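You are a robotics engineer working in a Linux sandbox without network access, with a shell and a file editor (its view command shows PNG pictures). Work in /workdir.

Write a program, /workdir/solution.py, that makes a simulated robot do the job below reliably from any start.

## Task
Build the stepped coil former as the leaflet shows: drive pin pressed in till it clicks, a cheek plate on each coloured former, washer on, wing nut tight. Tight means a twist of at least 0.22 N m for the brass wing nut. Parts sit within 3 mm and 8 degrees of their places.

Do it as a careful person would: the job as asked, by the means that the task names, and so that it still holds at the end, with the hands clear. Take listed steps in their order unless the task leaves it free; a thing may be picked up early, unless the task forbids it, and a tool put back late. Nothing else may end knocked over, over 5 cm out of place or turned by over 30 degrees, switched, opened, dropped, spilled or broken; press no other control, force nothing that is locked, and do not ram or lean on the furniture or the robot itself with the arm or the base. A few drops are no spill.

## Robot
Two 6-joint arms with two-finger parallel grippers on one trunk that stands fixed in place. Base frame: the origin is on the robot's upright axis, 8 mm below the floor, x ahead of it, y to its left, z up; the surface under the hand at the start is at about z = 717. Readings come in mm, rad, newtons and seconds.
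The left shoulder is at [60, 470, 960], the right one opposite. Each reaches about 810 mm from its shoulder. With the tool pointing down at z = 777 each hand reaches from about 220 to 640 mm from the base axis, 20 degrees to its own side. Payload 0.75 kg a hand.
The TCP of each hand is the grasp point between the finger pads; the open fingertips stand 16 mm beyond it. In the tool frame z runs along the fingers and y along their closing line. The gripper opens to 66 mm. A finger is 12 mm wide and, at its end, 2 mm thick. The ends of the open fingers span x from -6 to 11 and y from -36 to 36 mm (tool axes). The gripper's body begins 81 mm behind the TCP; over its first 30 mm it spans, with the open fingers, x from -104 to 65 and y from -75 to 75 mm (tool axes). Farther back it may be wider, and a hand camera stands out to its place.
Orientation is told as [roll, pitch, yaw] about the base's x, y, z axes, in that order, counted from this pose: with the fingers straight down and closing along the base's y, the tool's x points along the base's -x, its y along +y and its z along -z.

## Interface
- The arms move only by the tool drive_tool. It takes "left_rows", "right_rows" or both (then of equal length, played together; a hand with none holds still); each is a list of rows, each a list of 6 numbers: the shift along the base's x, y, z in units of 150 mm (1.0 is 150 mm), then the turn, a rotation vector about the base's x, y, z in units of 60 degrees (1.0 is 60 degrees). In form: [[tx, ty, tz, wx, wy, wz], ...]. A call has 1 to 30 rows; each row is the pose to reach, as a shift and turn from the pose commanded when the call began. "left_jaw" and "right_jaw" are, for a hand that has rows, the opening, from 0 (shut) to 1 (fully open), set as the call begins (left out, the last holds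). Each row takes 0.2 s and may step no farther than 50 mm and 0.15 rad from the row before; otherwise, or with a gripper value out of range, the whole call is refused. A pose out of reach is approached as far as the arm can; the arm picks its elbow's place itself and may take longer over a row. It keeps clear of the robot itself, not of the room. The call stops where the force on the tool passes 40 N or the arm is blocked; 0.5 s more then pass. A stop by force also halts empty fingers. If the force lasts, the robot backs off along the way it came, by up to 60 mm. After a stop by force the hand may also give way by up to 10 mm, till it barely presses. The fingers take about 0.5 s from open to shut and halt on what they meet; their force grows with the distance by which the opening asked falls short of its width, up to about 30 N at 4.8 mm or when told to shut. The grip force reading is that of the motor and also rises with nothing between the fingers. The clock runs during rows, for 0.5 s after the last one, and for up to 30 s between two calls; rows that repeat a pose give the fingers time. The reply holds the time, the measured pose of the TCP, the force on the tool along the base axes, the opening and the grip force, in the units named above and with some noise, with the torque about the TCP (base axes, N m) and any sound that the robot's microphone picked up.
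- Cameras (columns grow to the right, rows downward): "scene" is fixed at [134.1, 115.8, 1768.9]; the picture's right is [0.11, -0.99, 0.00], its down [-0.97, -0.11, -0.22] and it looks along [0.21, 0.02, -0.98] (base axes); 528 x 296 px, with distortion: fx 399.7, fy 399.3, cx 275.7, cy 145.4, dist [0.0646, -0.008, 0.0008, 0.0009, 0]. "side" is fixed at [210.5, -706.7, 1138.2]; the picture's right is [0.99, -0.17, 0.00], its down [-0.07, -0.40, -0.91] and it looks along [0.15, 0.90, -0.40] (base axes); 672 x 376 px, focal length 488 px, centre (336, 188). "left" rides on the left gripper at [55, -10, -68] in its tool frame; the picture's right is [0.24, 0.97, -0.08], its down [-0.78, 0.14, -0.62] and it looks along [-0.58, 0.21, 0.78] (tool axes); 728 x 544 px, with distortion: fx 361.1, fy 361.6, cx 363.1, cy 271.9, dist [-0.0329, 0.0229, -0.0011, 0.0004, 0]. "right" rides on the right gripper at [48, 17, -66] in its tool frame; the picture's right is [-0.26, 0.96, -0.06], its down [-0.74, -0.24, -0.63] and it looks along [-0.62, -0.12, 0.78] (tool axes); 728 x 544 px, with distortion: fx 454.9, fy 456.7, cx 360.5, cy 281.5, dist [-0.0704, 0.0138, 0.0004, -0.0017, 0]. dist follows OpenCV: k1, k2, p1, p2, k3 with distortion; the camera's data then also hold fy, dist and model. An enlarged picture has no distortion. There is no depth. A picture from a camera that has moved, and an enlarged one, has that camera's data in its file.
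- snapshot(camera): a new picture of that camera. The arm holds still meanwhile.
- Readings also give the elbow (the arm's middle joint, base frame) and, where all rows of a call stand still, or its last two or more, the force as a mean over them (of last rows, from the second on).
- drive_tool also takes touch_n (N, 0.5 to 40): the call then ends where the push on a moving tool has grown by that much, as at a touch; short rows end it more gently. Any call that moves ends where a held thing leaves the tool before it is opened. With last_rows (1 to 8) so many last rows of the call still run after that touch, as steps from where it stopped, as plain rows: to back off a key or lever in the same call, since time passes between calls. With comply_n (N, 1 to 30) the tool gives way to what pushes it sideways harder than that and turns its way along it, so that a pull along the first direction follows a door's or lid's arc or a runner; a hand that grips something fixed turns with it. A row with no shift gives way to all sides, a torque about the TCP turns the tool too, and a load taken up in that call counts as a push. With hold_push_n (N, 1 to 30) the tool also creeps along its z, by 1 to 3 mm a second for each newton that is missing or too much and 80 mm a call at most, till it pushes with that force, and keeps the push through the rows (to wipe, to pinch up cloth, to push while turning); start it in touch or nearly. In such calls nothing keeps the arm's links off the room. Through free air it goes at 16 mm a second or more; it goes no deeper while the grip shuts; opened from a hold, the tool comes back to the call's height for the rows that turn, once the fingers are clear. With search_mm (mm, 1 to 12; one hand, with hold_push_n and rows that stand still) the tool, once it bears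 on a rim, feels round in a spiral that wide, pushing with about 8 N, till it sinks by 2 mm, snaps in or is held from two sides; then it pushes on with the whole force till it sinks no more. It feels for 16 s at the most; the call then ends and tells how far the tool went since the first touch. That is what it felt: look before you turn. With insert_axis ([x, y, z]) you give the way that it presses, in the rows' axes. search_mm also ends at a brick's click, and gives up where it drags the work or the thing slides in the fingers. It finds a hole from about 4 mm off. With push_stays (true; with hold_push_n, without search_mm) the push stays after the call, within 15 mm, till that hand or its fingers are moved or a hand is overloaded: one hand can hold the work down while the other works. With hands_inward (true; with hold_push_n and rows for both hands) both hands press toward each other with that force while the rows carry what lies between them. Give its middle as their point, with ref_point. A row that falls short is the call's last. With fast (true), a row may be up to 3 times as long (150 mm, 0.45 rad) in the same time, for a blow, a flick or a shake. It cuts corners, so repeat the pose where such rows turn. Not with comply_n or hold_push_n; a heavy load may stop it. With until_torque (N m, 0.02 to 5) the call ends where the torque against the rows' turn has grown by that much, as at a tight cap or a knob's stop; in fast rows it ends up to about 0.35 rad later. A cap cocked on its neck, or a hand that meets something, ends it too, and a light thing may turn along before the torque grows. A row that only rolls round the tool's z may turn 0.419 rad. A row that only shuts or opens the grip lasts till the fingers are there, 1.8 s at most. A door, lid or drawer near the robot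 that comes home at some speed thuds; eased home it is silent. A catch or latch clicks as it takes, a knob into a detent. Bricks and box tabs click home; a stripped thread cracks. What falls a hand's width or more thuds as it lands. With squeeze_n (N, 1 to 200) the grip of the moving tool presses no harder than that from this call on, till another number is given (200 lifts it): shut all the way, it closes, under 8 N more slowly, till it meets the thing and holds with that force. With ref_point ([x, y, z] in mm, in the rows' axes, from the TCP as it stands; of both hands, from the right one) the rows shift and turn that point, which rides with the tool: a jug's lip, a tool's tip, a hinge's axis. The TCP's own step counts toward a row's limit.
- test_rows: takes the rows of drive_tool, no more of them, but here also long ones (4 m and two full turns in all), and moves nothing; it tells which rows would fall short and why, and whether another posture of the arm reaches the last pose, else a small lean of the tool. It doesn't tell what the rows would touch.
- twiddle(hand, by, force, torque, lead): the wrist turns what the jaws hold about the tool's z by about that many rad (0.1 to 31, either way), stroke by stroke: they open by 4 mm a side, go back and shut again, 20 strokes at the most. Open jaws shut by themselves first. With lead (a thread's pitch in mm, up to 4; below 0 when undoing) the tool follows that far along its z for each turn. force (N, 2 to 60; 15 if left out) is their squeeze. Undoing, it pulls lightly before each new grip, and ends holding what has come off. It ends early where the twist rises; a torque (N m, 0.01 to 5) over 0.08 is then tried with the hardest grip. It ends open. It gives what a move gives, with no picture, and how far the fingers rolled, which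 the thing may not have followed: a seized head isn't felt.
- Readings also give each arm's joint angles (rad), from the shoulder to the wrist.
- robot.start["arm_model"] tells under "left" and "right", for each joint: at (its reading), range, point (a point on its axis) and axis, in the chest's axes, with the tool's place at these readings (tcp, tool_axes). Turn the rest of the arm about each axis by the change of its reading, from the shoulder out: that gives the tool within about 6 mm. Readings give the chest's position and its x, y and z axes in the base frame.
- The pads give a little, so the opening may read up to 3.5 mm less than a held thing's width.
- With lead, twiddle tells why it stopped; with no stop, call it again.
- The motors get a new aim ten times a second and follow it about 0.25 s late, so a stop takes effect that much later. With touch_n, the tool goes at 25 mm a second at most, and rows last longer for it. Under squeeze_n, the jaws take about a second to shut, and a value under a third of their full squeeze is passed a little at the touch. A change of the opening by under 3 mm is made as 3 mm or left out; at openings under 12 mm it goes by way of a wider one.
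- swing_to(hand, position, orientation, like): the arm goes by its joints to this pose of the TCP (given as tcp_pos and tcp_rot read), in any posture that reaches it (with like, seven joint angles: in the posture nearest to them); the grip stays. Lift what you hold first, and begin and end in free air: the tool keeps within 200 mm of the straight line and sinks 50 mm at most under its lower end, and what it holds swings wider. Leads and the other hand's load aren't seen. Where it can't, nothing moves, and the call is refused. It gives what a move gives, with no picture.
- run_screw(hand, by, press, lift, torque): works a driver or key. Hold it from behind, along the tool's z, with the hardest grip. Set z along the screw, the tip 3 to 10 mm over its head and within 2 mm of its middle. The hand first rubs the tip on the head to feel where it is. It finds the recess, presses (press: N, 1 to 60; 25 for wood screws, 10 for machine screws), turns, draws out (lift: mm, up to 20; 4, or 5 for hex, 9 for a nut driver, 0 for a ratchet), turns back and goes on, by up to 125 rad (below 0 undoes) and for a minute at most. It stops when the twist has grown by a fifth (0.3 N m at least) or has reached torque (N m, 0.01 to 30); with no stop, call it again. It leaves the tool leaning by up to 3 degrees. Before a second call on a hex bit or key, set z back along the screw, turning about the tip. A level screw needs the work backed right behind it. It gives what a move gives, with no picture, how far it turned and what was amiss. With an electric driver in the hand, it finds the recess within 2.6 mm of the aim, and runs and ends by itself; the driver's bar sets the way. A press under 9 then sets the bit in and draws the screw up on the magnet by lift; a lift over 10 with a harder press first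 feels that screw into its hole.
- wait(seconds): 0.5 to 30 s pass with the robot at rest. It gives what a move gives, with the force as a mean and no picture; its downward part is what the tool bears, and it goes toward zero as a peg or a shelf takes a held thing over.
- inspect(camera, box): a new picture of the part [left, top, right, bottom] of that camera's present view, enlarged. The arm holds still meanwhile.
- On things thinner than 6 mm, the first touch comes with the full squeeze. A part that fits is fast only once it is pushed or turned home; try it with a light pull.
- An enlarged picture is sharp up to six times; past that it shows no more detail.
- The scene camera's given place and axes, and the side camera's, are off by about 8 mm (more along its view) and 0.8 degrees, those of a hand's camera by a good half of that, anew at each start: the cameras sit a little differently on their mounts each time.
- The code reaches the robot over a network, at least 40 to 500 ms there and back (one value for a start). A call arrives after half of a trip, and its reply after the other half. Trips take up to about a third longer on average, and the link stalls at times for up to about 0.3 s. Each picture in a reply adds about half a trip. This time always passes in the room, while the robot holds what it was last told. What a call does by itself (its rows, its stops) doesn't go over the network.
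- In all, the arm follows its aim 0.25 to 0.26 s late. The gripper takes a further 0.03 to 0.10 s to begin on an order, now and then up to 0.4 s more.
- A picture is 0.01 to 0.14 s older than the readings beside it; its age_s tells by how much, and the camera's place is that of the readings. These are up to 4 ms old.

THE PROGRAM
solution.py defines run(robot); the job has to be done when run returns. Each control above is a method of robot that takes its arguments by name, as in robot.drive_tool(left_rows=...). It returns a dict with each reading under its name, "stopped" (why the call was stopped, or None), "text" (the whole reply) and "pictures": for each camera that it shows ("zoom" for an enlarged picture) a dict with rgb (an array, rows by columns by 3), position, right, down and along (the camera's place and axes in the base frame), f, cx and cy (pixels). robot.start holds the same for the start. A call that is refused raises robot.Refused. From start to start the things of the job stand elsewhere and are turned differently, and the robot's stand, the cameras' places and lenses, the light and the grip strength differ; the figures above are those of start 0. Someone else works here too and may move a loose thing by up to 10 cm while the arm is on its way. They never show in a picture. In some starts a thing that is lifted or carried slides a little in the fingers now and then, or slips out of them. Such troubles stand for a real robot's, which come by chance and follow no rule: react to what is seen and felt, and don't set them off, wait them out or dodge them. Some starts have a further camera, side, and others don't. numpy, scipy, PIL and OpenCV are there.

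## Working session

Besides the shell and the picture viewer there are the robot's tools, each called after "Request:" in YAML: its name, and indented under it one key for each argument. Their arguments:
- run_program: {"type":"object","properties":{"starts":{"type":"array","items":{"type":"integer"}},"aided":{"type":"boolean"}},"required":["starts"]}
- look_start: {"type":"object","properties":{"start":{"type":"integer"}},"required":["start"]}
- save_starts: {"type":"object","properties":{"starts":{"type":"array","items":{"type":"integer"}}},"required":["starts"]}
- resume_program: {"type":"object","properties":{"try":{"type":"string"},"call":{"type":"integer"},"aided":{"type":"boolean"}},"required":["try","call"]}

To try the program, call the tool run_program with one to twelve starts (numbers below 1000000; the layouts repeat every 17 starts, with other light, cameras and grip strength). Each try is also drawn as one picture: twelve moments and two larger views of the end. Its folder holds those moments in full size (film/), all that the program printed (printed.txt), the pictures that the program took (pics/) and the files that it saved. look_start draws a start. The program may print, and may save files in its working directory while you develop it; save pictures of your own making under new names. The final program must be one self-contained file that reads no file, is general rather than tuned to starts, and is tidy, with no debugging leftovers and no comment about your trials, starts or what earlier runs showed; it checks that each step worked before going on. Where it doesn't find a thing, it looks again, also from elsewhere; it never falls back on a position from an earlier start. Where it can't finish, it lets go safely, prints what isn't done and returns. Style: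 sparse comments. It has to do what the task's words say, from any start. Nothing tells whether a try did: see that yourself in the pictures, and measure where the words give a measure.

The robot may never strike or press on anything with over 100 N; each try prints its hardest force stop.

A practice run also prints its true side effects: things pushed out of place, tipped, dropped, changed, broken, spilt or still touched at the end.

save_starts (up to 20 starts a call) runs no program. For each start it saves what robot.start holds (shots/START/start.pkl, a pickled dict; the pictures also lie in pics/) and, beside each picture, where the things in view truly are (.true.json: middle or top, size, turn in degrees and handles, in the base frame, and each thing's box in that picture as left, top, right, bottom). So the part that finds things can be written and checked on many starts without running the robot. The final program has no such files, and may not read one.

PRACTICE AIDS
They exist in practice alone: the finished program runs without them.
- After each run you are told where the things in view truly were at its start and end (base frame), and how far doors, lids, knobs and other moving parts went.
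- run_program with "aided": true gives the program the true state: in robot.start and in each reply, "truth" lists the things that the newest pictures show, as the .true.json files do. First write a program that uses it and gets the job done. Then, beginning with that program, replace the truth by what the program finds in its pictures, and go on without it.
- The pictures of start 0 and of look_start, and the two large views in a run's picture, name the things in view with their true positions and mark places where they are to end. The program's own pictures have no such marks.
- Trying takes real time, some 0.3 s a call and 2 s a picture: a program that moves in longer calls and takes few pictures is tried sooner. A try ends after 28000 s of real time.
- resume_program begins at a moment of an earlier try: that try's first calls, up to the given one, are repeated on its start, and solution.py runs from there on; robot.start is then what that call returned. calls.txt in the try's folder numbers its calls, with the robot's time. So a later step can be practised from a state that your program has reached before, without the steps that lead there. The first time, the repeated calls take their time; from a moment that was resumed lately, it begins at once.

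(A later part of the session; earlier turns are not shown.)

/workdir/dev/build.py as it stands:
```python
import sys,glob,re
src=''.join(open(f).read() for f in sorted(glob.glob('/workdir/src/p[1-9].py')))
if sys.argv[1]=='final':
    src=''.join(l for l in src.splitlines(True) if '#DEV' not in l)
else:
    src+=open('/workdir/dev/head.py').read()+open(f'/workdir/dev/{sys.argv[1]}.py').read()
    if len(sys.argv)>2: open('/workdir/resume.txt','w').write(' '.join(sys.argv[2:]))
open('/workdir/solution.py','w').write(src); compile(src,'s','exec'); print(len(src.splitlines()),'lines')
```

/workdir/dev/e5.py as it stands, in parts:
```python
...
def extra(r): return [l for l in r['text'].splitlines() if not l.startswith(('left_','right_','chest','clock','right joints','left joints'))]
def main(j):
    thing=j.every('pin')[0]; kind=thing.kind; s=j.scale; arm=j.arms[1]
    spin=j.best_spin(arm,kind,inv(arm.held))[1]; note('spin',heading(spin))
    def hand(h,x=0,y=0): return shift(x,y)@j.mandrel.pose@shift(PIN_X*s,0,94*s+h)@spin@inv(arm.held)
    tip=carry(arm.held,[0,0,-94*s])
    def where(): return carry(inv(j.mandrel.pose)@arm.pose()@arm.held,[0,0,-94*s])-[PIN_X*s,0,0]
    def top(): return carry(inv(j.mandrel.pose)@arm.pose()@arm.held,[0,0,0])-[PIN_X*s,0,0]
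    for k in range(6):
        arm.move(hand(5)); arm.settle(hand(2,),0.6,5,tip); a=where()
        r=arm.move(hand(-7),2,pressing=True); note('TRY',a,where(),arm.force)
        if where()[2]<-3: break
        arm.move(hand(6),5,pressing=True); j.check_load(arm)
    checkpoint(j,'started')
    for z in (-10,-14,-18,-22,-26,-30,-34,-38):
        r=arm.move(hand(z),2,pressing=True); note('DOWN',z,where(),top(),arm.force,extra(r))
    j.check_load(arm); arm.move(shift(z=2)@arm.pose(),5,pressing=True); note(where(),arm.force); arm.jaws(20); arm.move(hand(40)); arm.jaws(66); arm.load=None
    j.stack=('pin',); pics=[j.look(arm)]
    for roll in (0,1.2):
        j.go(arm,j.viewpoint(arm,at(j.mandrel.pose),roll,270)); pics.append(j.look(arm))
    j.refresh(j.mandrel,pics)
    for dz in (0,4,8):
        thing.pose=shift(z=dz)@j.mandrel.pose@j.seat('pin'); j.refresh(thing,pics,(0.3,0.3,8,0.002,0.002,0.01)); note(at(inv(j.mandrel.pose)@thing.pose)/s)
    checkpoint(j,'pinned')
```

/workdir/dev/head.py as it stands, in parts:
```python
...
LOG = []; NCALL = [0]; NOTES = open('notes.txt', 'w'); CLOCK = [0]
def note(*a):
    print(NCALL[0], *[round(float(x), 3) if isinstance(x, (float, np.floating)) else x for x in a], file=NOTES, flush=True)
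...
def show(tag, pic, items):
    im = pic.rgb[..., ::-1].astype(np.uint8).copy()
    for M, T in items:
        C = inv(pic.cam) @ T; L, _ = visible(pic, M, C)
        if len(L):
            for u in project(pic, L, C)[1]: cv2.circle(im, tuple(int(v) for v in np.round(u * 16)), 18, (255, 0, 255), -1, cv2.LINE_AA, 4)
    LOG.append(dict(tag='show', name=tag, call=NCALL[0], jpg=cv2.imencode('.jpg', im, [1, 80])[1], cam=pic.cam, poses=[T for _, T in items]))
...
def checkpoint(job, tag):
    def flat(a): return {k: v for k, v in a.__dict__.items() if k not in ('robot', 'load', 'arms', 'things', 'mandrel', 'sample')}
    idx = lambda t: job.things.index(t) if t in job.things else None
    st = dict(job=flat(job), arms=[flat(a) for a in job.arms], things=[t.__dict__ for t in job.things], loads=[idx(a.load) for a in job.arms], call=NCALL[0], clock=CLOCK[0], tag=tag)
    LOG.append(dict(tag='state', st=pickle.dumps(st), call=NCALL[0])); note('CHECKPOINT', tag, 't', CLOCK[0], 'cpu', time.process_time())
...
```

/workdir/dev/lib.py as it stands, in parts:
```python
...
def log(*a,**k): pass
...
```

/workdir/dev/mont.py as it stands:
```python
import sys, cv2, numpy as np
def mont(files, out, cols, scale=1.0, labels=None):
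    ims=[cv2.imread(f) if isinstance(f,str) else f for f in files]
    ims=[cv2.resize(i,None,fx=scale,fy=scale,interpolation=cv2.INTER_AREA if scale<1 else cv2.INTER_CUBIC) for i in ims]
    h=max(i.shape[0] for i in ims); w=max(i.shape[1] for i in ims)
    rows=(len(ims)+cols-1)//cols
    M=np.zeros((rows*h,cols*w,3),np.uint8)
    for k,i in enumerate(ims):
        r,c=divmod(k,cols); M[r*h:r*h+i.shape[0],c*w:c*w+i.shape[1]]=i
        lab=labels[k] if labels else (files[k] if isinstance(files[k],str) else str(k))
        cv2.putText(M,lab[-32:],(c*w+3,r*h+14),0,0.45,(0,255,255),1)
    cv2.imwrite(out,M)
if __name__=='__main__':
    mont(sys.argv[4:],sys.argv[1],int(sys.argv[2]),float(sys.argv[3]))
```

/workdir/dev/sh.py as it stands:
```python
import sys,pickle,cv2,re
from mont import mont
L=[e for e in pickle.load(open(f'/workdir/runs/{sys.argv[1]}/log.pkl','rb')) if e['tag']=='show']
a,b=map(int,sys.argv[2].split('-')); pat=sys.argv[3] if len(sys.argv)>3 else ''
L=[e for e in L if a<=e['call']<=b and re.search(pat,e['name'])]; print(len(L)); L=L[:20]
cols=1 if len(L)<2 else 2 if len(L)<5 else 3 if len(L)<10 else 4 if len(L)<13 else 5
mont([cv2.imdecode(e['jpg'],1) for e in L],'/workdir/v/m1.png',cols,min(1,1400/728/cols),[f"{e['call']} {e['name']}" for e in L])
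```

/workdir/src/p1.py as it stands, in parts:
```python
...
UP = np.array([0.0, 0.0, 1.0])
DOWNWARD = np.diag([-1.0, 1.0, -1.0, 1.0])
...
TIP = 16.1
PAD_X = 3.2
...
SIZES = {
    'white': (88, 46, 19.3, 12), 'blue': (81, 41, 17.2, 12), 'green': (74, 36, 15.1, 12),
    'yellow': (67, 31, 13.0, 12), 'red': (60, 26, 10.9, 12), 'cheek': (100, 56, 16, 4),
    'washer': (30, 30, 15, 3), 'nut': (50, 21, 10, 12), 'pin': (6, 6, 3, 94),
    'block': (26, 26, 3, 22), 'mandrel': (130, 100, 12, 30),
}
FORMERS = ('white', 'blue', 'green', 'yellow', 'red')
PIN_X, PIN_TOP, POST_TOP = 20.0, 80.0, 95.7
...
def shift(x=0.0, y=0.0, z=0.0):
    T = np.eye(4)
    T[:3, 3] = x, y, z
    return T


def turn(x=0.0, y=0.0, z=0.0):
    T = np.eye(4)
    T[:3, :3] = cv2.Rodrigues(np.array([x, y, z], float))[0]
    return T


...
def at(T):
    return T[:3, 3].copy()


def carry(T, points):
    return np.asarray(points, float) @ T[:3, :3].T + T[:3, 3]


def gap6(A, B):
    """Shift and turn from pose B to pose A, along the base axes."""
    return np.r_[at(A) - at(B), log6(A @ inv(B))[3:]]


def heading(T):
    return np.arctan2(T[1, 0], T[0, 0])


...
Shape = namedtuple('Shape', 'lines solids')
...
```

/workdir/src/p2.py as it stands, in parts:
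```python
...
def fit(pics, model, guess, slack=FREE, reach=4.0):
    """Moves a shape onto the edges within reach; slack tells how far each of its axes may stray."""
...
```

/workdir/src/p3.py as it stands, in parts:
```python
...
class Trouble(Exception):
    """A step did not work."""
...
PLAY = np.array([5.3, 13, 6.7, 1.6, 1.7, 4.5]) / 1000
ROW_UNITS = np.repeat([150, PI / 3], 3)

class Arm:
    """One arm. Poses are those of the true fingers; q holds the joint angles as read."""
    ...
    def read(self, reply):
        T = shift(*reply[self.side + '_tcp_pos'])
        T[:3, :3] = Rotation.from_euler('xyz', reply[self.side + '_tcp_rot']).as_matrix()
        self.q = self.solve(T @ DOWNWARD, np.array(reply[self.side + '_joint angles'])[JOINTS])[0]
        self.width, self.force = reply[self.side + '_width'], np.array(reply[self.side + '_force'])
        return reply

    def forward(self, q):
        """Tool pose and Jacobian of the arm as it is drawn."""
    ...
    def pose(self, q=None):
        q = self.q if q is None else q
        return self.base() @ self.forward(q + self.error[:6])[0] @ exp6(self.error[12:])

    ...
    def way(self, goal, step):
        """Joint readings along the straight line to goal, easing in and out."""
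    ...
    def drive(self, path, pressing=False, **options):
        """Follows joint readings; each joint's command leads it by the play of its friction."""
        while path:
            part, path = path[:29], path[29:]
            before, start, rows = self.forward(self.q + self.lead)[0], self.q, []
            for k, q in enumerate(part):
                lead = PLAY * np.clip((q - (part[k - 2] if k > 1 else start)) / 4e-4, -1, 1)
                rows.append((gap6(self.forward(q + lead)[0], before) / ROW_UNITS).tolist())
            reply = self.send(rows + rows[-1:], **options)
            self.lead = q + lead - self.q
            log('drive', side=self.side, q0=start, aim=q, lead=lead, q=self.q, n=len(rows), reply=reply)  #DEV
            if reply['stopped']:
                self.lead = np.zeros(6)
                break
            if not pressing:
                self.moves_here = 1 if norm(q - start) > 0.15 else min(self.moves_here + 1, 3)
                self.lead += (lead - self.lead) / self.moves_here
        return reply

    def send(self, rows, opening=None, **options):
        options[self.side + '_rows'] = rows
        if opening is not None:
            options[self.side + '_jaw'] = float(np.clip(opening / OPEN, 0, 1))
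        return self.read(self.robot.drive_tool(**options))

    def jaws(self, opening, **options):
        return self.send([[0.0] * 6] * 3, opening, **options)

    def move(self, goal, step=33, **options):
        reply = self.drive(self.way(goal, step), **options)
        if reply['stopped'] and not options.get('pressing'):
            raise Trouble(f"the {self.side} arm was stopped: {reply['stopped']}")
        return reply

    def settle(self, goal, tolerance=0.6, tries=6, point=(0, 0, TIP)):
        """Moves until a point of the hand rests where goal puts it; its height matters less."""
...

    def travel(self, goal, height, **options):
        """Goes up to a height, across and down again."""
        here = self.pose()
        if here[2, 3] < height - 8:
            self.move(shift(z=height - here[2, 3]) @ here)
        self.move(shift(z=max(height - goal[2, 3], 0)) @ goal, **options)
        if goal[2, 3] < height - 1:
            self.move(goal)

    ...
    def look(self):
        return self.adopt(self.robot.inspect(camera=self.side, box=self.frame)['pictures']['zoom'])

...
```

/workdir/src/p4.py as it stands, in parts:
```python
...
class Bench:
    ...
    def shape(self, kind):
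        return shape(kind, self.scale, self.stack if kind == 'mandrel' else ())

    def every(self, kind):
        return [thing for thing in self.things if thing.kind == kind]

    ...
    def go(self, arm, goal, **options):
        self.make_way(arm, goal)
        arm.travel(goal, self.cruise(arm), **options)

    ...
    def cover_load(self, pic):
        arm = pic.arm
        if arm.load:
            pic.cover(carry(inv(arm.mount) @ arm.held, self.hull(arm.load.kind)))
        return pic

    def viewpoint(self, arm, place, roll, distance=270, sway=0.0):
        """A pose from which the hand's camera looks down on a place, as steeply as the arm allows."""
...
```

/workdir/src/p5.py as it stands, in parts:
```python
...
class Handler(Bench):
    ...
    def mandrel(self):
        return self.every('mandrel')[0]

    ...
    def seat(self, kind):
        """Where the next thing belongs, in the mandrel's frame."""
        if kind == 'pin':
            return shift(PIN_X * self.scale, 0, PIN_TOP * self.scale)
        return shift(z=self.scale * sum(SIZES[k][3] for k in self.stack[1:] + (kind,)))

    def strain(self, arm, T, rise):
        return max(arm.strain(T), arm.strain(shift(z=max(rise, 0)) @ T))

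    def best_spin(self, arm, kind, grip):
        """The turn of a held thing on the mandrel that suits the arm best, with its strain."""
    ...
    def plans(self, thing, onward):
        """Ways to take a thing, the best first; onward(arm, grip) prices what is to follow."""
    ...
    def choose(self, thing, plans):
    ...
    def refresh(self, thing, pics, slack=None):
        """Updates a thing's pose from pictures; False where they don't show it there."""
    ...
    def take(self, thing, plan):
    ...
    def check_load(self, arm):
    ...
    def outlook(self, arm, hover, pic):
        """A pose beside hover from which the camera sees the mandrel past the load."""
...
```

```bash
cd /workdir && grep -v settle runs/013_start6/notes.txt | cut -c1-420; cd dev; python3 sh.py 013_start6 47-300
```

```text
63 spin 3.142
68 TRY [0.06 0.17 1.7 ] [-2.83  1.02 -1.39] [0.7 1.4 7. ]
70 held pin 0.936 0.588 [0.1  0.13 0.19 0.2  2.3  0.  ] w 4.4
74 TRY [ 0.34 -0.1   2.15] [-0.69 -0.17 -4.7 ] [1.1 0.6 3.8]
74 CHECKPOINT started t 173.5 cpu 1.016
75 DOWN -10 [-1.56 -0.18 -5.33] [-0.81 -0.31 86.7 ] [-4.  -4.6  5.1] []
76 DOWN -14 [-4.2   0.56 -6.19] [-2.73  0.2  85.83] [-3.4 -3.4  7.9] []
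77 DOWN -18 [-4.84  0.41 -9.03] [-3.02 -0.23 82.99] [-1.9 -1.   7.2] []
78 DOWN -22 [-7.62  0.99 -9.56] [-5.15  0.17 82.44] [-3.3 -2.5 10.1] []
79 DOWN -26 [ -9.55   0.8  -10.19] [-6.43 -0.3  81.78] [-3.7 -3.2 12.8] []
80 DOWN -30 [ -9.65   0.56 -10.88] [-6.72 -0.3  81.1 ] [-6.2 -8.6 17.2] []
81 DOWN -34 [-10.25   0.87 -11.2 ] [-6.66 -0.23 80.76] [-7.  -7.8 19.6] []
82 DOWN -38 [-10.15   0.8  -11.49] [-6.94 -0.23 80.48] [-10.7 -15.3  24.3] []
83 held pin 0.918 0.613 [-0.27  0.09  0.21  0.15  3.64 -0.  ] w 4.6
84 [ -3.38  -0.37 -10.88] [ 0.3  0.2 -4. ]
92 refresh mandrel 0.925 1.0 [-0.19  0.2  -0.33  0.04  0.02 -0.09]
92 refresh pin 0.509 1.0 [-0.57  0.12  1.17 -0.05 -0.11  0.  ]
92 [19.91 -0.59 81.2 ]
92 refresh pin 0.53 1.0 [-0.63  0.17  0.5  -0.06 -0.12 -0.  ]
92 [19.86 -0.65 84.59]
92 refresh pin 0.502 1.0 [-0.66  0.14  0.71 -0.02 -0.1   0.  ]
92 [19.89 -0.68 88.89]
92 CHECKPOINT pinned t 221.0 cpu 1.792
92 END t 221.0 cpu 1.794
6
```

```bash
cd /workdir/dev && cat > u8.py <<'EOF'
from lib import *
class R: pass
r=R(); r.start=pickle.load(open('/workdir/shots/6/start.pkl','rb'))
arms={s:Arm(r,s) for s in('left','right')}
for run in sys.argv[1:]:
    L=[e for e in pickle.load(open(f'/workdir/runs/{run}/log.pkl','rb')) if e['tag']=='drive' and e['side']=='right']
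    X=[];Y=[]
    for e in L:
        a=arms[e['side']]; J=a.forward(e['q'])[1]; W=np.r_[e['reply'][a.side+'_force'],np.array(e['reply'][a.side+'_ft_torque'])*1000]
        tau=-J.T@W/1000; d=(e['aim']+e['lead']-e['q'])*1000
        X.append(d);Y.append(tau)
        if len(L)<40: print(e['call'],d,tau)
    X=np.array(X);Y=np.array(Y)
    for j in range(6):
        p=np.polyfit(X[:,j],Y[:,j],1); print(run,j,'K',p[0]*1000,'b',p[1],'r',np.corrcoef(X[:,j],Y[:,j])[0,1])
EOF
python3 u8.py 013_start6 012_start6 011_start6
```

```text
64 [ -5.29  15.86 -11.43   2.27   4.28  -1.86] [ 0.06 -0.12 -1.71  0.07 -1.26 -0.01]
65 [ -5.77  18.27 -10.28   3.82  12.68   3.73] [-0.46  0.43 -0.19 -0.01 -0.36  0.08]
66 [-3.39 11.97 -5.08 -4.04 -5.66 -2.12] [-0.4  -0.64 -2.3  -0.04 -1.44 -0.07]
67 [  4.18 -14.66   9.16   2.35  -3.45  -0.34] [ 0.07  0.03  1.9  -0.03  1.33  0.05]
68 [-0.89 22.8   6.43 -6.36  0.74 -2.  ] [-0.06  3.87  2.49 -0.24  0.39 -0.06]
69 [  5.78 -15.02 -12.72  -1.25   7.4    0.76] [ 0.16 -1.97 -0.92  0.13  0.02  0.06]
71 [ -3.12 -17.18   5.95  -2.08   0.53  -3.18] [ 0.06 -0.39  1.82 -0.1   1.38 -0.04]
72 [ 3.07 13.2   4.09  1.37 -1.17 -5.65] [-0.02  0.87  0.81 -0.11  0.24 -0.03]
73 [-3.45  6.6  -6.44 -2.65 -0.65  0.87] [-0.92 -0.88 -1.06 -0.17 -0.59 -0.01]
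74 [ 3.13 18.47  4.11 -2.17 -0.54  1.03] [0.33 2.08 1.4  0.01 0.24 0.  ]
75 [-2.12 23.02 -8.49 -4.21 -0.84 -3.66] [-0.52  1.83 -0.55 -0.13 -1.07 -0.05]
76 [-2.45 26.6  -3.93 -6.25  0.8  -8.74] [-0.61  3.51  0.72 -0.31 -0.75 -0.07]
77 [-4.02 30.99 -2.46 -6.45  6.15 -7.77] [-0.63  3.5   1.42 -0.37 -0.26 -0.06]
78 [-5.56 33.98 -4.08 -9.22  5.62 -4.89] [-0.83  4.82  1.66 -0.5  -0.51 -0.12]
79 [ -6.47  40.67   0.23 -12.     7.44   1.49] [-0.85  6.27  2.32 -0.55 -0.46 -0.1 ]
80 [-6.92 44.83  3.68 -9.05 -3.49 -6.1 ] [-0.44  8.08  1.94 -0.44 -1.12 -0.09]
81 [ -5.29  54.74  -1.15 -13.63  -1.54   1.18] [-1.16  9.27  2.61 -0.7  -1.16 -0.06]
82 [ -5.59  59.25   2.71  -7.83 -15.16  -4.82] [-0.64 10.96  1.59 -0.5  -2.17 -0.1 ]
84 [ -0.05 -15.13  -8.09  -2.19   2.47  -1.23] [ 0.07 -2.03 -1.01  0.03 -0.01  0.01]
86 [ -4.49 -19.57   7.46  -1.28  -2.06  -7.14] [ 0.23 -1.01  0.43  0.02  0.67 -0.04]
89 [ -0.81 -15.13  41.76  13.57 -25.15  -0.83] [-0.11 -1.71 -2.93  0.03 -2.33  0.1 ]
91 [ 14.12 -33.38  54.54 -30.16 -43.84  13.  ] [-0.31 -0.09  0.6  -0.12  0.79 -0.08]
013_start6 0 K 37.87605094228661 b -0.25543164811505975 r 0.45401762457020306
013_start6 1 K 127.75160478842848 b 0.4306190845409183 r 0.8833570340781948
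013_start6 2 K -0.9824129671049978 b 0.5047216343779657 r -0.009791007692704619
013_start6 3 K 15.236211677513744 b -0.1163113500007715 r 0.5369926583666229
013_start6 4 K 8.886086408487431 b -0.36022640357032404 r 0.1077816945742975
013_start6 5 K 3.4500489639884497 b -0.0251854418430144 r 0.26067246987875164
012_start6 0 K 32.93957972176424 b 0.017078538559680802 r 0.42178299770887534
012_start6 1 K 126.29787487024629 b 0.11656053626152042 r 0.8461295534674993
012_start6 2 K 138.25269659176308 b 0.09400822031263367 r 0.6746404174926133
012_start6 3 K 18.567136617472908 b -0.001503240316229147 r 0.4964799478277032
012_start6 4 K 3.901541975603097 b 0.01827634334674861 r 0.03625469211859839
012_start6 5 K 4.701786340745394 b -0.003477736290786101 r 0.4122056237908098
011_start6 0 K 31.25021205074123 b 0.0160331808110849 r 0.34993377979562884
011_start6 1 K 65.67931082636113 b -0.24800929321034643 r 0.5660782450289159
011_start6 2 K 40.3297827912203 b -0.16448821884852904 r 0.24960239670929005
011_start6 3 K 0.0011272548018688069 b -0.008274138954819222 r 4.203367901251424e-05
011_start6 4 K 27.677183647574395 b -0.12508129812863586 r 0.24363831427488178
011_start6 5 K 4.002485698807834 b 0.00586890054092709 r 0.39633078949635464
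```

```bash
cd /workdir && cat > dev/e6.py <<'EOF'
Job=Handler
def main(j):
    arm=j.arms[1]; K=np.array([220,220,220,60,60,60])*1000.
    arm.jaws(0)
    for (x,y),tx,ty,yaw in [((440,-330),0,0,0),((440,-330),0.5,0,0),((440,-330),-0.5,0,0),((440,-330),0,0.45,0),((440,-330),0,-0.5,0),((480,-150),0,0,0.5),((480,-150),0,-0.6,0.5)]:
        T=shift(x,y,j.table)@turn(z=yaw)@turn(tx,ty)@DOWNWARD@shift(z=-TIP)
        j.go(arm,shift(z=30)@T); arm.move(shift(z=-3)@T,3,pressing=True); q0=arm.q; T0=arm.pose(); J=arm.forward(q0)[1]; note('contact',gap6(T0,T),arm.force)
        F0=0
        for F in (6,12,18,24,30):
            r=arm.drive([q0-J[2]*f/K for f in np.linspace(F0,F,5)[1:]],pressing=True); F0=F; LOG[-1]['press']=(x,tx,ty)
            note(F,gap6(arm.pose(),T0)*[1,1,1,57,57,57],arm.force)
        arm.move(shift(z=30)@T,8)
EOF
python3 dev/build.py e6 008_start6 46
```

```text
1051 lines
```

Request:
resume_program:
  try: "008_start6"
  call: 46

```text
start 6: the program ran to its end; ended at 149 s after 11 calls; force stops 0; side effects: none; picture: runs/014_start6/film.png
truly, at the start (base frame, mm): mandrel foot middle [357.0, 19.0, 771.0], turned -92.0 degrees; white former middle [299.0, -100.0, 724.0], turned 89.0 degrees; brown cheek plate middle [360.0, 350.0, 728.0], turned -1.0 degrees; blue former middle [382.0, -117.0, 724.0], turned -115.0 degrees; brown cheek plate middle [358.0, 256.0, 728.0], turned -1.0 degrees; green former middle [258.0, -235.0, 724.0], turned -119.0 degrees; brown cheek plate middle [357.0, 162.0, 728.0], turned -1.0 degrees; yellow former middle [267.0, -380.0, 721.0], turned -90.0 degrees; brown cheek plate middle [240.0, 349.0, 728.0], turned -14.0 degrees; red former middle [341.0, -245.0, 724.0], turned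 -161.0 degrees; brown cheek plate middle [240.0, 261.0, 728.0], turned 175.0 degrees; wide washer middle [236.0, 163.0, 727.0], turned -92.0 degrees; drive pin middle [235.0, -319.0, 764.0], turned 154.0 degrees; brass wing nut middle [352.0, -182.0, 729.0], turned -27.0 degrees; former board middle [302.0, -231.0, 725.0], turned -98.0 degrees; coil former leaflet middle [650.0, -46.0, 844.0], turned -91.0 degrees
truly, at the end (base frame, mm): mandrel foot middle [357.0, 19.0, 771.0], turned -92.0 degrees; white former middle [299.0, -100.0, 724.0], turned 89.0 degrees; brown cheek plate middle [360.0, 350.0, 728.0], turned -1.0 degrees; blue former middle [382.0, -117.0, 724.0], turned -115.0 degrees; brown cheek plate middle [358.0, 256.0, 728.0], turned -1.0 degrees; green former middle [258.0, -235.0, 724.0], turned -119.0 degrees; brown cheek plate middle [357.0, 162.0, 728.0], turned -1.0 degrees; yellow former middle [267.0, -380.0, 721.0], turned -90.0 degrees; brown cheek plate middle [240.0, 349.0, 728.0], turned -14.0 degrees; red former middle [341.0, -245.0, 724.0], turned -161.0 degrees; brown cheek plate middle [240.0, 261.0, 728.0], turned 175.0 degrees; wide washer middle [236.0, 163.0, 727.0], turned -92.0 degrees; drive pin middle [235.0, -319.0, 764.0], turned 154.0 degrees; brass wing nut middle [352.0, -182.0, 729.0], turned -27.0 degrees; former board middle [302.0, -231.0, 725.0], turned -98.0 degrees; coil former leaflet middle [650.0, -46.0, 844.0], turned -91.0 degrees
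 in drive
    reply = self.send(rows + rows[-1:], **options)
  File "solution.py", line 548, in send
    return self.read(self.robot.drive_tool(**options))
                     ~~~~~~~~~~~~~~~~~~~~~^^^^^^^^^^^
  File "solution.py", line 1013, in call
    NCALL[0] += 1; r = f(**k); CLOCK[0] = r.get('clock', CLOCK[0])
                       ~^^^^^
           ~~~~~~~~~~~~^^
Refused: row 1 steps farther than a row can; nothing moved
```

```bash
cd /workdir && grep -v settle runs/014_start6/notes.txt | cut -c1-220; cd dev; cat > u8.py <<'EOF'
from lib import *
class R: pass
r=R(); r.start=pickle.load(open('/workdir/shots/6/start.pkl','rb'))
arms={s:Arm(r,s) for s in('left','right')}
for run in sys.argv[1:]:
    L=[e for e in pickle.load(open(f'/workdir/runs/{run}/log.pkl','rb')) if e['tag']=='drive' and 'press' in e]
    X=[];Y=[]
    for e in L:
        a=arms[e['side']]; J=a.forward(e['q'])[1]; W=np.r_[e['reply'][a.side+'_force'],np.array(e['reply'][a.side+'_ft_torque'])*1000]
        tau=-J.T@W/1000; d=(e['aim']+e['lead']-e['q'])*1000
        X.append(d);Y.append(tau)
        print(e['call'],d,tau)
    X=np.array(X);Y=np.array(Y)
    for j in range(6):
        A=np.c_[Y[:,j],np.sign(X[:,j])]; p=np.linalg.lstsq(A,X[:,j],rcond=None)[0]; print(j,'K',1000/p[0],'play',p[1],'res',np.std(X[:,j]-A@p))
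EOF
python3 u8.py 014_start6
```

```text
51 contact [-0.96  0.39  1.79  0.    0.01 -0.  ] [-10.5  -5.   18.6]
52 6 [-0.11  0.05  0.    0.19  0.05 -0.05] [ 1.3  0.3 11.9]
53 12 [-0.11  0.07 -0.08  0.19  0.16 -0.16] [-0.3 -0.4 16.7]
54 18 [-0.11  0.05 -0.3   0.18  0.05 -0.17] [ 2.   0.1 23.5]
55 24 [-0.01  0.15 -0.5   0.18  0.05 -0.17] [ 3.6  0.8 26.8]
56 30 [ 0.09  0.15 -0.3   0.18  0.05 -0.16] [ 5.   0.  33.8]
57 Traceback (most recent call last):
  File "solution.py", line 1035, in run
    main(restore(robot, Job) if robot.start.get('clock', 1) > 0 else Job(robot))
    ~~~~^^^^^^^^^^^^^^^^^^^^^^^^^^^^^^^^^^^^^^^^^^^^^^^^^^^^^^^^^^^^^^^^^^^^^^^^
  File "solution.py", line 1051, in main
    arm.move(shift(z=30)@T,8)
    ~~~~~~~~^^^^^^^^^^^^^^^^^
  File "solution.py", line 554, in move
    reply = self.drive(self.way(goal, step), **options)
  File "solution.py", line 533, in drive
    reply = self.send(rows + rows[-1:], **options)
  File "solution.py", line 548, in send
    return self.read(self.robot.drive_tool(**options))
                     ~~~~~~~~~~~~~~~~~~~~~^^^^^^^^^^^
  File "solution.py", line 1013, in call
    NCALL[0] += 1; r = f(**k); CLOCK[0] = r.get('clock', CLOCK[0])
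                       ~^^^^^
           ~~~~~~~~~~~~^^
Refused: row 1 steps farther than a row can; nothing moved

57 END t 147.9 cpu 0.769
52 [ 1.44 24.58 11.15 -5.47  3.14  5.04] [0.04 5.36 2.94 0.08 0.49 0.03]
53 [ 1.8  34.93 17.93 -6.72  1.39  4.43] [ 0.11  6.97  3.1   0.03  0.2  -0.  ]
54 [ 1.4  46.38 21.5  -5.25  5.4   2.88] [ 0.25 10.32  5.39  0.08  0.71  0.  ]
55 [ 1.26 56.89 27.26 -5.2   6.32  2.73] [ 0.2  11.89  6.57  0.1   0.88  0.01]
56 [ 1.35 68.53 32.71 -5.16  6.44  2.82] [ 0.73 15.02  8.32  0.26  1.12  0.  ]
0 K -3314.342763478629 play 1.532118237231077 res 0.16974405799746572
1 K 223.16302966878828 play 1.8417512875467021 res 1.52108546205626
2 K 287.34747033175097 play 3.800626272929505 res 2.051703013130314
3 K 224.55737956377806 play 6.038831486747666 res 0.4744373327473681
4 K 168.8490878076282 play 0.5086714340758984 res 0.5445773965912031
5 K 21.96884756607065 play 3.1371696986885826 res 0.7877368481039356
```

```bash
cd /workdir && python3 - <<'EOF'
import re
p='src/p3.py'; s=open(p).read()
s=s.replace("ROW_UNITS =","STIFFNESS = np.array([220, 220, 270, 120, 120, 60]) * 1000\nROW_UNITS =")
s=s.replace("part, path = path[:29], path[29:]","part, path = path[:26], path[26:]")
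s=s.replace("""                rows.append((gap6(self.forward(q + lead)[0], before) / ROW_UNITS).tolist())
            reply = self.send(rows + rows[-1:], **options)
""","""                rows.append(gap6(self.forward(q + lead)[0], before))
            n = int(max(norm(rows[0][:3]) / 45, norm(rows[0][3:]) / 0.14)) + 1
            rows = [rows[0] * k / n for k in range(1, n)] + rows + rows[-1:]
            reply = self.send((rows / ROW_UNITS).tolist(), **options)
""")
s=s.replace("""    def travel(self""","""    def press(self, goal, force):
        \"\"\"Pushes straight down at goal, by winding up each joint as far as it gives under that force.\"\"\"
        path = self.way(goal, 3)
        windup = -self.forward(path[-1])[1][2] * force / STIFFNESS
        wound = self.lead - np.clip(self.lead, -PLAY, PLAY)
        parts = np.linspace(0, 1, len(path) + 3)[1:]
        path = [q + wound + part * (windup - wound) for q, part in zip(path + 2 * path[-1:], parts)]
        return self.drive(path, pressing=True)

    def travel(self""")
open(p,'w').write(s)
s=open('dev/e5.py').read()
s=s.replace("""    for z in (-10,-14,-18,-22,-26,-30,-34,-38):
        r=arm.move(hand(z),2,pressing=True); note('DOWN',z,where(),top(),arm.force,extra(r))
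    j.check_load(arm); arm.move(shift(z=2)@arm.pose(),5,pressing=True);""","""    for z in (3,3,6,6,9,12,15,18,21,24,27):
        r=arm.press(hand(where()[2]),z); note('DOWN',z,where(),top(),arm.force,extra(r))
    j.check_load(arm); arm.press(arm.pose(),0);""")
open('dev/e5.py','w').write(s)
EOF
python3 dev/build.py e5 012_start6 63
```

```text
1076 lines
```

Request:
resume_program:
  try: "012_start6"
  call: 63

```text
start 6: the program ran to its end; ended at 187 s after 17 calls; force stops 0; side effects: the hand isn't clear of former foot; picture: runs/015_start6/film.png
truly, at the start (base frame, mm): mandrel foot middle [357.0, 19.0, 771.0], turned -92.0 degrees; white former middle [299.0, -100.0, 724.0], turned 89.0 degrees; brown cheek plate middle [360.0, 350.0, 728.0], turned -1.0 degrees; blue former middle [382.0, -117.0, 724.0], turned -115.0 degrees; brown cheek plate middle [358.0, 256.0, 728.0], turned -1.0 degrees; green former middle [258.0, -235.0, 724.0], turned -119.0 degrees; brown cheek plate middle [357.0, 162.0, 728.0], turned -1.0 degrees; yellow former middle [267.0, -380.0, 721.0], turned -90.0 degrees; brown cheek plate middle [240.0, 349.0, 728.0], turned -14.0 degrees; red former middle [341.0, -245.0, 724.0], turned -161.0 degrees; brown cheek plate middle [240.0, 261.0, 728.0], turned 175.0 degrees; wide washer middle [236.0, 163.0, 727.0], turned -92.0 degrees; drive pin middle [235.0, -319.0, 764.0], turned 154.0 degrees; brass wing nut middle [352.0, -182.0, 729.0], turned -27.0 degrees; former board middle [302.0, -231.0, 725.0], turned -98.0 degrees; coil former leaflet middle [650.0, -46.0, 844.0], turned -91.0 degrees
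truly, at the end (base frame, mm): mandrel foot middle [357.0, 19.0, 771.0], turned -92.0 degrees; white former middle [299.0, -100.0, 724.0], turned 89.0 degrees; brown cheek plate middle [360.0, 350.0, 728.0], turned -1.0 degrees; blue former middle [382.0, -117.0, 724.0], turned -115.0 degrees; brown cheek plate middle [358.0, 256.0, 728.0], turned -1.0 degrees; green former middle [258.0, -235.0, 724.0], turned -119.0 degrees; brown cheek plate middle [357.0, 162.0, 728.0], turned -1.0 degrees; yellow former middle [267.0, -380.0, 721.0], turned -90.0 degrees; brown cheek plate middle [240.0, 349.0, 728.0], turned -14.0 degrees; red former middle [341.0, -245.0, 724.0], turned -161.0 degrees; brown cheek plate middle [240.0, 261.0, 728.0], turned 175.0 degrees; wide washer middle [236.0, 163.0, 727.0], turned -92.0 degrees; drive pin middle [356.0, -3.0, 775.0], turned 72.0 degrees; brass wing nut middle [352.0, -182.0, 729.0], turned -27.0 degrees; former board middle [302.0, -231.0, 725.0], turned -98.0 degrees; cheek board middle [298.0, 257.0, 718.0], turned -91.0 degrees
 File "solution.py", line 1069, in main
    j.check_load(arm); arm.press(arm.pose(),0); note(where(),arm.force); arm.jaws(20); arm.move(hand(40)); arm.jaws(66); arm.load=None
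                                                                                       ~~~~~~~~^^^^^^^^^^
  File "solution.py", line 557, in move
    reply = self.drive(self.way(goal, step), **options)
                       ~~~~~~~~^^^^^^^^^^^^
  File "solution.py", line 513, in way
    raise Trouble(f'the {self.side} hand cannot reach {at(goal).round()}')
<run_path>.Trouble: the right hand cannot reach [350.   7. 861.]
```

```bash
cd /workdir && R=$(ls -d runs/* | tail -1); echo $R; grep -v settle $R/notes.txt | cut -c1-420; cd dev; python3 sh.py $(basename $R) 47-300
```

```text
runs/015_start6
63 spin 3.142
66 TRY [0.   0.16 1.92] [-1.47 -0.66 -4.41] [0.6 0.6 3.2]
66 CHECKPOINT started t 161.9 cpu 0.658
67 DOWN 3 [-1.13 -0.76 -6.12] [-0.69 -0.72 85.91] [1.6 3.4 4.4] []
68 DOWN 3 [ 0.08 -0.33 -7.34] [ 0.4  -0.47 84.7 ] [-0.4 -1.7  5.3] []
69 DOWN 6 [ 0.37 -0.31 -9.74] [ 0.68 -0.37 82.3 ] [ 2.6  3.3 10.2] []
70 DOWN 6 [ 0.38 -0.44 -9.69] [ 0.46 -0.28 82.35] [2.  3.2 4. ] []
71 DOWN 9 [  0.28  -0.75 -10.19] [ 0.47 -0.59 81.85] [ 0.5  2.5 10.9] []
72 DOWN 12 [  0.27  -0.78 -10.79] [ 0.64 -0.29 81.24] [ 1.5  0.3 15.3] []
73 DOWN 15 [  1.54  -0.71 -14.47] [ 1.35 -0.45 77.57] [ 2.3  2.3 18.8] []
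74 DOWN 18 [  1.86  -0.84 -19.34] [ 1.7  -0.47 72.69] [ 1.7  2.1 18.7] []
75 DOWN 21 [  3.25  -1.51 -27.31] [ 2.62 -1.13 64.72] [ 2.6  4.2 18.3] []
76 DOWN 24 [  5.24  -1.89 -39.18] [ 4.35 -1.3  52.85] [ 2.2  3.2 17.4] []
77 DOWN 27 [  7.64  -1.84 -53.21] [ 6.43 -0.78 38.81] [ 5.8  6.6 18.7] []
78 held pin 0.4 0.438 [-11.72   0.03   1.06  -0.92 -28.61  -0.13] w 4.6
79 [-24.74   0.67 -41.21] [ 1.8  3.9 -8. ]
80 Traceback (most recent call last):
  File "solution.py", line 1047, in run
    main(restore(robot, Job) if robot.start.get('clock', 1) > 0 else Job(robot))
    ~~~~^^^^^^^^^^^^^^^^^^^^^^^^^^^^^^^^^^^^^^^^^^^^^^^^^^^^^^^^^^^^^^^^^^^^^^^^
  File "solution.py", line 1069, in main
    j.check_load(arm); arm.press(arm.pose(),0); note(where(),arm.force); arm.jaws(20); arm.move(hand(40)); arm.jaws(66); arm.load=None
                                                                                       ~~~~~~~~^^^^^^^^^^
  File "solution.py", line 557, in move
    reply = self.drive(self.way(goal, step), **options)
                       ~~~~~~~~^^^^^^^^^^^^
  File "solution.py", line 513, in way
    raise Trouble(f'the {self.side} hand cannot reach {at(goal).round()}')
<run_path>.Trouble: the right hand cannot reach [350.   7. 861.]

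80 END t 186.8 cpu 2.228
1
```

```bash
cd /workdir && cat > dev/e7.py <<'EOF'
Job=Handler
def extra(r): return [l for l in r['text'].splitlines() if not l.startswith(('left_','right_','chest','clock','right joints','left joints'))]
def main(j):
    thing=j.every('pin')[0]; kind=thing.kind; s=j.scale; arm=j.arms[1]
    spin=j.best_spin(arm,kind,inv(arm.held))[1]; note('spin',heading(spin))
    def hand(h,x=0,y=0): return shift(x,y)@j.mandrel.pose@shift(PIN_X*s,0,94*s+h)@spin@inv(arm.held)
    def where(): return carry(inv(j.mandrel.pose)@arm.pose()@arm.held,[0,0,-94*s])-[PIN_X*s,0,0]
    for z in (3,5,7,9):
        r=arm.press(hand(where()[2]),z); note('DOWN',z,where(),arm.force,extra(r))
    d=where()[2]
    arm.press(hand(d),0); arm.jaws(20); arm.move(hand(d+32),6); arm.jaws(66); arm.load=None
    M=j.shape('pin'); M=Shape(M.lines+np.r_[0,0,89*s,[0]*7],M.solids+[0,0,0,0,89*s,89*s])
    def pin(pics):
        T=j.mandrel.pose@shift(PIN_X*s,0,d+5*s)
        fs=[fit(pics,M,T@turn(a,b),(0.3,0.3,0.5,0.05,0.05,0.001),2.5) for a,b in product((0,0.06,-0.06),repeat=2)]; f=max(fs,key=lambda f:f.quality)
        top=carry(f.pose,[0,0,89*s]); note('pin',f.quality,f.shown,carry(inv(j.mandrel.pose),top),np.array([g.quality for g in fs])); show('pin',pics[-1],[(M,f.pose)]); return top
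    pics=[j.look(arm)]; top=pin(pics)
    arm.jaws(0); top=pin([j.look(arm)]); checkpoint(j,'released')
    def over(p,h): 
        T=j.mandrel.pose@spin@DOWNWARD; T[:3,3]=p+h*UP; return T@shift(-PAD_X,0,-TIP)
    note('strain',arm.strain(over(top,10)))
    arm.move(over(top,8),10); arm.settle(over(top,2),0.6,5)
    def tip(): return carry(inv(j.mandrel.pose)@arm.pose(),[PAD_X,0,TIP])
    r=arm.press(over(top,0),3); note('touch',tip(),arm.force); pin([j.look(arm)])
    for F in (4,6,10,14,18,22,26,30,34):
        r=arm.press(over(carry(j.mandrel.pose,[PIN_X*s,0,tip()[2]]),0),F); note(F,tip(),arm.force,extra(r))
        if F==10: pin([j.look(arm)])
        if tip()[2]<72 or extra(r): note([k for k in r]); break
    arm.press(arm.pose(),0); note(tip()); d=tip()[2]-94*s; arm.move(shift(z=20)@arm.pose(),8); pin([j.look(arm)]); j.stack=('pin',); checkpoint(j,'pinned')
EOF
python3 dev/build.py e7 015_start6 66
```

```text
1080 lines
```

Request:
resume_program:
  try: "015_start6"
  call: 66

```text
start 6: the program ran to its end; ended at 203 s after 26 calls; force stops 0; side effects: the hand isn't clear of former foot; picture: runs/016_start6/film.png
truly, at the start (base frame, mm): mandrel foot middle [357.0, 19.0, 771.0], turned -92.0 degrees; white former middle [299.0, -100.0, 724.0], turned 89.0 degrees; brown cheek plate middle [360.0, 350.0, 728.0], turned -1.0 degrees; blue former middle [382.0, -117.0, 724.0], turned -115.0 degrees; brown cheek plate middle [358.0, 256.0, 728.0], turned -1.0 degrees; green former middle [258.0, -235.0, 724.0], turned -119.0 degrees; brown cheek plate middle [357.0, 162.0, 728.0], turned -1.0 degrees; yellow former middle [267.0, -380.0, 721.0], turned -90.0 degrees; brown cheek plate middle [240.0, 349.0, 728.0],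 turned -14.0 degrees; red former middle [341.0, -245.0, 724.0], turned -161.0 degrees; brown cheek plate middle [240.0, 261.0, 728.0], turned 175.0 degrees; wide washer middle [236.0, 163.0, 727.0], turned -92.0 degrees; drive pin middle [235.0, -319.0, 764.0], turned 154.0 degrees; brass wing nut middle [352.0, -182.0, 729.0], turned -27.0 degrees; former board middle [302.0, -231.0, 725.0], turned -98.0 degrees; coil former leaflet middle [650.0, -46.0, 844.0], turned -91.0 degrees
truly, at the end (base frame, mm): mandrel foot middle [357.0, 19.0, 771.0], turned -92.0 degrees; white former middle [299.0, -100.0, 724.0], turned 89.0 degrees; brown cheek plate middle [360.0, 350.0, 728.0], turned -1.0 degrees; blue former middle [382.0, -117.0, 724.0], turned -115.0 degrees; brown cheek plate middle [358.0, 256.0, 728.0], turned -1.0 degrees; green former middle [258.0, -235.0, 724.0], turned -119.0 degrees; brown cheek plate middle [357.0, 162.0, 728.0], turned -1.0 degrees; yellow former middle [267.0, -380.0, 721.0], turned -90.0 degrees; brown cheek plate middle [240.0, 349.0, 728.0], turned -14.0 degrees; red former middle [341.0, -245.0, 724.0], turned -161.0 degrees; brown cheek plate middle [240.0, 261.0, 728.0], turned 175.0 degrees; wide washer middle [236.0, 163.0, 727.0], turned -92.0 degrees; drive pin middle [356.0, -2.0, 772.0], turned 65.0 degrees; brass wing nut middle [352.0, -182.0, 729.0], turned -27.0 degrees; former board middle [302.0, -231.0, 725.0], turned -98.0 degrees; coil former leaflet middle [650.0, -46.0, 844.0], turned -91.0 degrees
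```

```bash
cd /workdir && R=$(ls -d runs/* | tail -1); echo $R; grep -v settle $R/notes.txt | cut -c1-420; cd dev; python3 sh.py $(basename $R) 47-300
```

```text
runs/016_start6
66 spin 3.142
67 DOWN 3 [-0.51 -0.82 -5.83] [1.4 2.6 5. ] []
68 DOWN 5 [-0.45 -0.72 -8.32] [1.7 2.4 5.3] []
69 DOWN 7 [  0.69  -0.21 -10.01] [-0.5 -1.2  9.4] []
70 DOWN 9 [  0.75  -0.15 -10.38] [ 0.3  0.9 12.7] []
75 pin 0.9 1.0 [21.85  0.08 81.51] [0.9  0.81 0.54 0.49 0.44 0.42 0.42 0.38 0.42]
77 pin 0.925 1.0 [21.44  0.36 81.56] [0.93 0.82 0.74 0.38 0.41 0.38 0.44 0.3  0.49]
77 CHECKPOINT released t 179.6 cpu 0.982
77 strain 0.012
82 touch [21.23  0.85 83.31] [-5.7 -7.3  4.6]
83 pin 1.0 0.637 [22.41  0.19 81.63] [0.98 0.98 0.39 0.44 0.47 0.44 0.48 0.25 1.  ]
84 4 [19.91  1.19 83.12] [ 4.7  6.3 10.2] []
85 6 [20.01  1.29 83.12] [-3.9 -6.5  6.6] []
86 10 [20.35  1.49 82.35] [ 3.7  4.5 14. ] []
87 pin 0.982 0.713 [21.82  0.92 81.61] [0.98 0.98 0.42 0.38 0.44 0.35 0.63 0.26 0.98]
88 14 [21.02  1.37 81.51] [-0.7 -1.1 17.5] []
89 SOUND snap
89 18 [21.66  0.12 78.2 ] [ 0.6  2.5 19.7] ['heard: snap']
89 ['stopped', 'text', 'clock', 'left_tcp_pos', 'left_tcp_rot', 'left_force', 'left_ft_torque', 'left_width', 'left_grasp_force', 'left_joint angles', 'left_elbow', 'right_tcp_pos', 'right_tcp_rot', 'right_force', 'right_ft_torque', 'right_width', 'right_grasp_force', 'right_joint angles', 'right_elbow', "right joints allow a turn about the tool's z of", 'chest position', 'chest axes', 'heard', 'pictures']
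90 [20.82  0.53 80.37]
92 pin 0.925 1.0 [24.58 -0.9  80.15] [0.79 0.93 0.74 0.39 0.42 0.39 0.38 0.42 0.7 ]
92 CHECKPOINT pinned t 202.1 cpu 1.569
92 END t 202.1 cpu 1.569
5
```

View /workdir/v/m1.png

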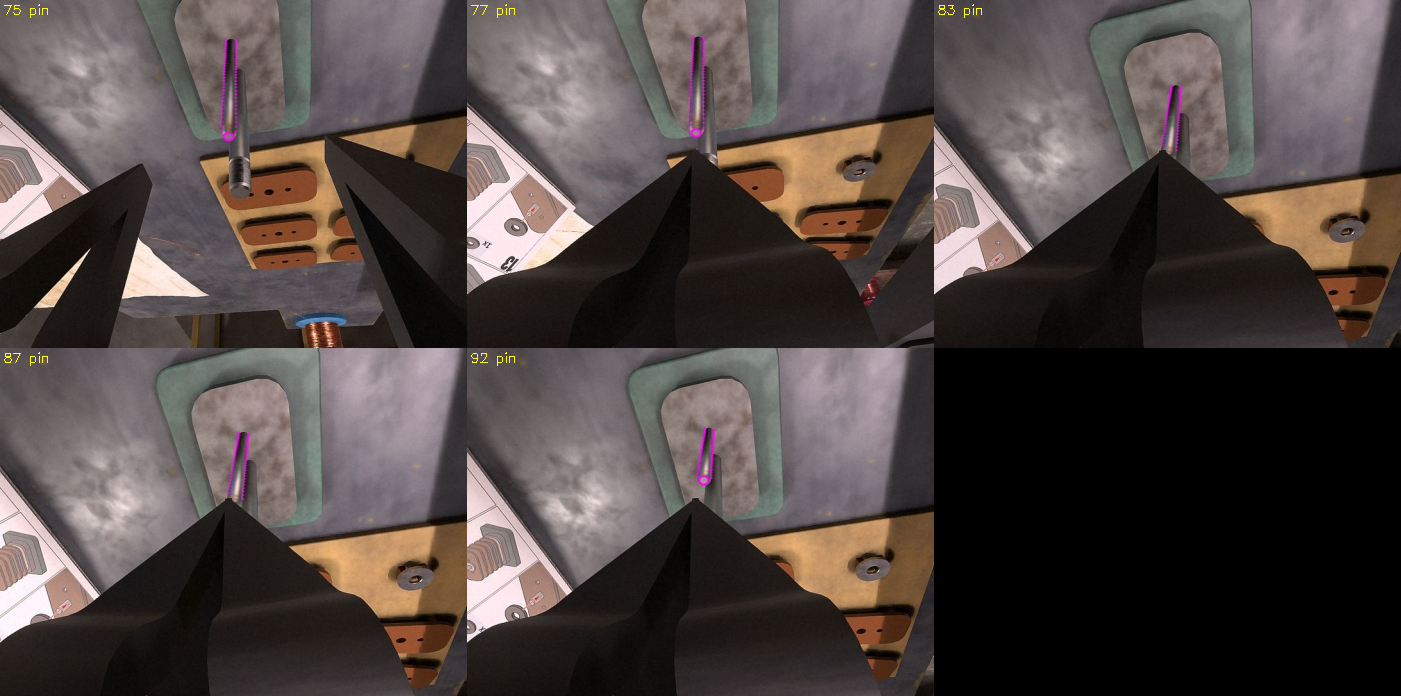

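```bash
cd /workdir && cat > dev/e8.py <<'EOF'
Job=Handler
def pinfit(j,pics):
    s=j.scale; M=j.shape('pin'); M=Shape(M.lines+np.r_[0,0,87*s,[0]*7],M.solids+[0,0,0,0,87*s,87*s]); T=j.mandrel.pose@shift(PIN_X*s,0,-7*s)
    fs=[fit(pics,M,T@turn(a,b),(0.3,0.3,1,0.05,0.05,0.001),2.5) for a,b in product((0,0.04,-0.04),repeat=2)]; f=max(fs,key=lambda f:f.quality)
    note('pin',f.quality,f.shown,carry(inv(j.mandrel.pose)@f.pose,[0,0,87*s])-[20*s,0,80*s]); show('pin',pics[-1],[(M,f.pose)])
def put(j,thing):
    kind=thing.kind; s=j.scale
    plan=j.choose(thing,j.plans(thing,lambda a,g:j.best_spin(a,kind,g)[0])); arm=plan.arm
    pic=j.cover_load(j.take(thing,plan)); spin=j.best_spin(arm,kind,inv(arm.held))[1]
    def hand(h): return j.mandrel.pose@shift(z=(POST_TOP+SIZES[kind][3])*s+h)@spin@inv(arm.held)
    def where(): return at(inv(j.mandrel.pose)@arm.pose()@arm.held)-[0,0,(POST_TOP+SIZES[kind][3])*s]
    T=j.outlook(arm,hand(15),pic); j.go(arm,T); j.refresh(j.mandrel,[j.cover_load(j.check_load(arm))])
    for k in range(6):
        arm.move(hand(6),10); j.check_load(arm); arm.settle(hand(2.5),0.7,4,at(arm.held))
        arm.move(hand(-9),2,pressing=True); note('TRY',where(),arm.force)
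        if where()[2]<-4: break
    end=j.seat(kind)[2,3]-(POST_TOP+SIZES[kind][3])*s; note('end',end)
    z=-9
    while z>end:
        z=max(z-14,end); arm.move(hand(z),3,pressing=True); note('DOWN',z,where(),arm.force)
        if where()[2]>z+7: note('JAM'); checkpoint(j,'jam'); raise Trouble('jam')
    arm.press(hand(where()[2]),4); note('pressed',where(),arm.force); arm.press(hand(where()[2]),0)
    arm.jaws(arm.width+16); arm.move(hand(25),12); j.stack+=(kind,); j.things.remove(thing); arm.load=None; j.refresh(j.mandrel,[j.look(arm)]); checkpoint(j,kind)
def main(j):
    arm=j.arms[1]; pics=[]
    for roll in (0,1.3):
        j.go(arm,j.viewpoint(arm,at(j.mandrel.pose),roll,270),opening=66); pics.append(j.look(arm))
    j.refresh(j.mandrel,pics); pinfit(j,pics); j.things.remove(j.every('pin')[0])
    for kind in [k for f in FORMERS for k in (f,'cheek')]+['washer']: put(j,j.every(kind)[0])
EOF
python3 dev/build.py e8 016_start6 92
```

```text
1080 lines
```

Request:
resume_program:
  try: "016_start6"
  call: 92

```text
start 6: the program ran to its end; ended at 267 s after 31 calls; force stops 0; side effects: former white is still touched; picture: runs/017_start6/film.png
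truly, at the start (base frame, mm): mandrel foot middle [357.0, 19.0, 771.0], turned -92.0 degrees; white former middle [299.0, -100.0, 724.0], turned 89.0 degrees; brown cheek plate middle [360.0, 350.0, 728.0], turned -1.0 degrees; blue former middle [382.0, -117.0, 724.0], turned -115.0 degrees; brown cheek plate middle [358.0, 256.0, 728.0], turned -1.0 degrees; green former middle [258.0, -235.0, 724.0], turned -119.0 degrees; brown cheek plate middle [357.0, 162.0, 728.0], turned -1.0 degrees; yellow former middle [267.0, -380.0, 721.0], turned -90.0 degrees; brown cheek plate middle [240.0, 349.0, 728.0], turned -14.0 degrees; red former middle [341.0, -245.0, 724.0], turned -161.0 degrees; brown cheek plate middle [240.0, 261.0, 728.0], turned 175.0 degrees; wide washer middle [236.0, 163.0, 727.0], turned -92.0 degrees; drive pin middle [235.0, -319.0, 764.0], turned 154.0 degrees; brass wing nut middle [352.0, -182.0, 729.0], turned -27.0 degrees; former board middle [302.0, -231.0, 725.0], turned -98.0 degrees; coil former leaflet middle [650.0, -46.0, 844.0], turned -91.0 degrees
truly, at the end (base frame, mm): mandrel foot middle [357.0, 19.0, 771.0], turned -92.0 degrees; white former middle [358.0, 19.0, 823.0], turned -93.0 degrees; brown cheek plate middle [360.0, 350.0, 728.0], turned -1.0 degrees; blue former middle [382.0, -117.0, 724.0], turned -115.0 degrees; brown cheek plate middle [358.0, 256.0, 728.0], turned -1.0 degrees; green former middle [258.0, -235.0, 724.0], turned -119.0 degrees; brown cheek plate middle [357.0, 162.0, 728.0], turned -1.0 degrees; yellow former middle [267.0, -380.0, 721.0], turned -90.0 degrees; brown cheek plate middle [240.0, 349.0, 728.0], turned -14.0 degrees; red former middle [341.0, -245.0, 724.0], turned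 -161.0 degrees; brown cheek plate middle [240.0, 261.0, 728.0], turned 175.0 degrees; wide washer middle [236.0, 163.0, 727.0], turned -92.0 degrees; drive pin middle [356.0, -2.0, 772.0], turned 65.0 degrees; brass wing nut middle [352.0, -182.0, 729.0], turned -27.0 degrees; cheek board middle [298.0, 257.0, 718.0], turned -91.0 degrees; former board middle [302.0, -231.0, 725.0], turned -98.0 degrees
store(robot, Job) if robot.start.get('clock', 1) > 0 else Job(robot))
    ~~~~^^^^^^^^^^^^^^^^^^^^^^^^^^^^^^^^^^^^^^^^^^^^^^^^^^^^^^^^^^^^^^^^^^^^^^^^
  File "solution.py", line 1080, in main
    for kind in [k for f in FORMERS for k in (f,'cheek')]+['washer']: put(j,j.every(kind)[0])
                                                                      ~~~^^^^^^^^^^^^^^^^^^^^
  File "solution.py", line 1072, in put
    if where()[2]>z+7: note('JAM'); checkpoint(j,'jam'); raise Trouble('jam')
                                                         ^^^^^^^^^^^^^^^^^^^^
<run_path>.Trouble: jam
```

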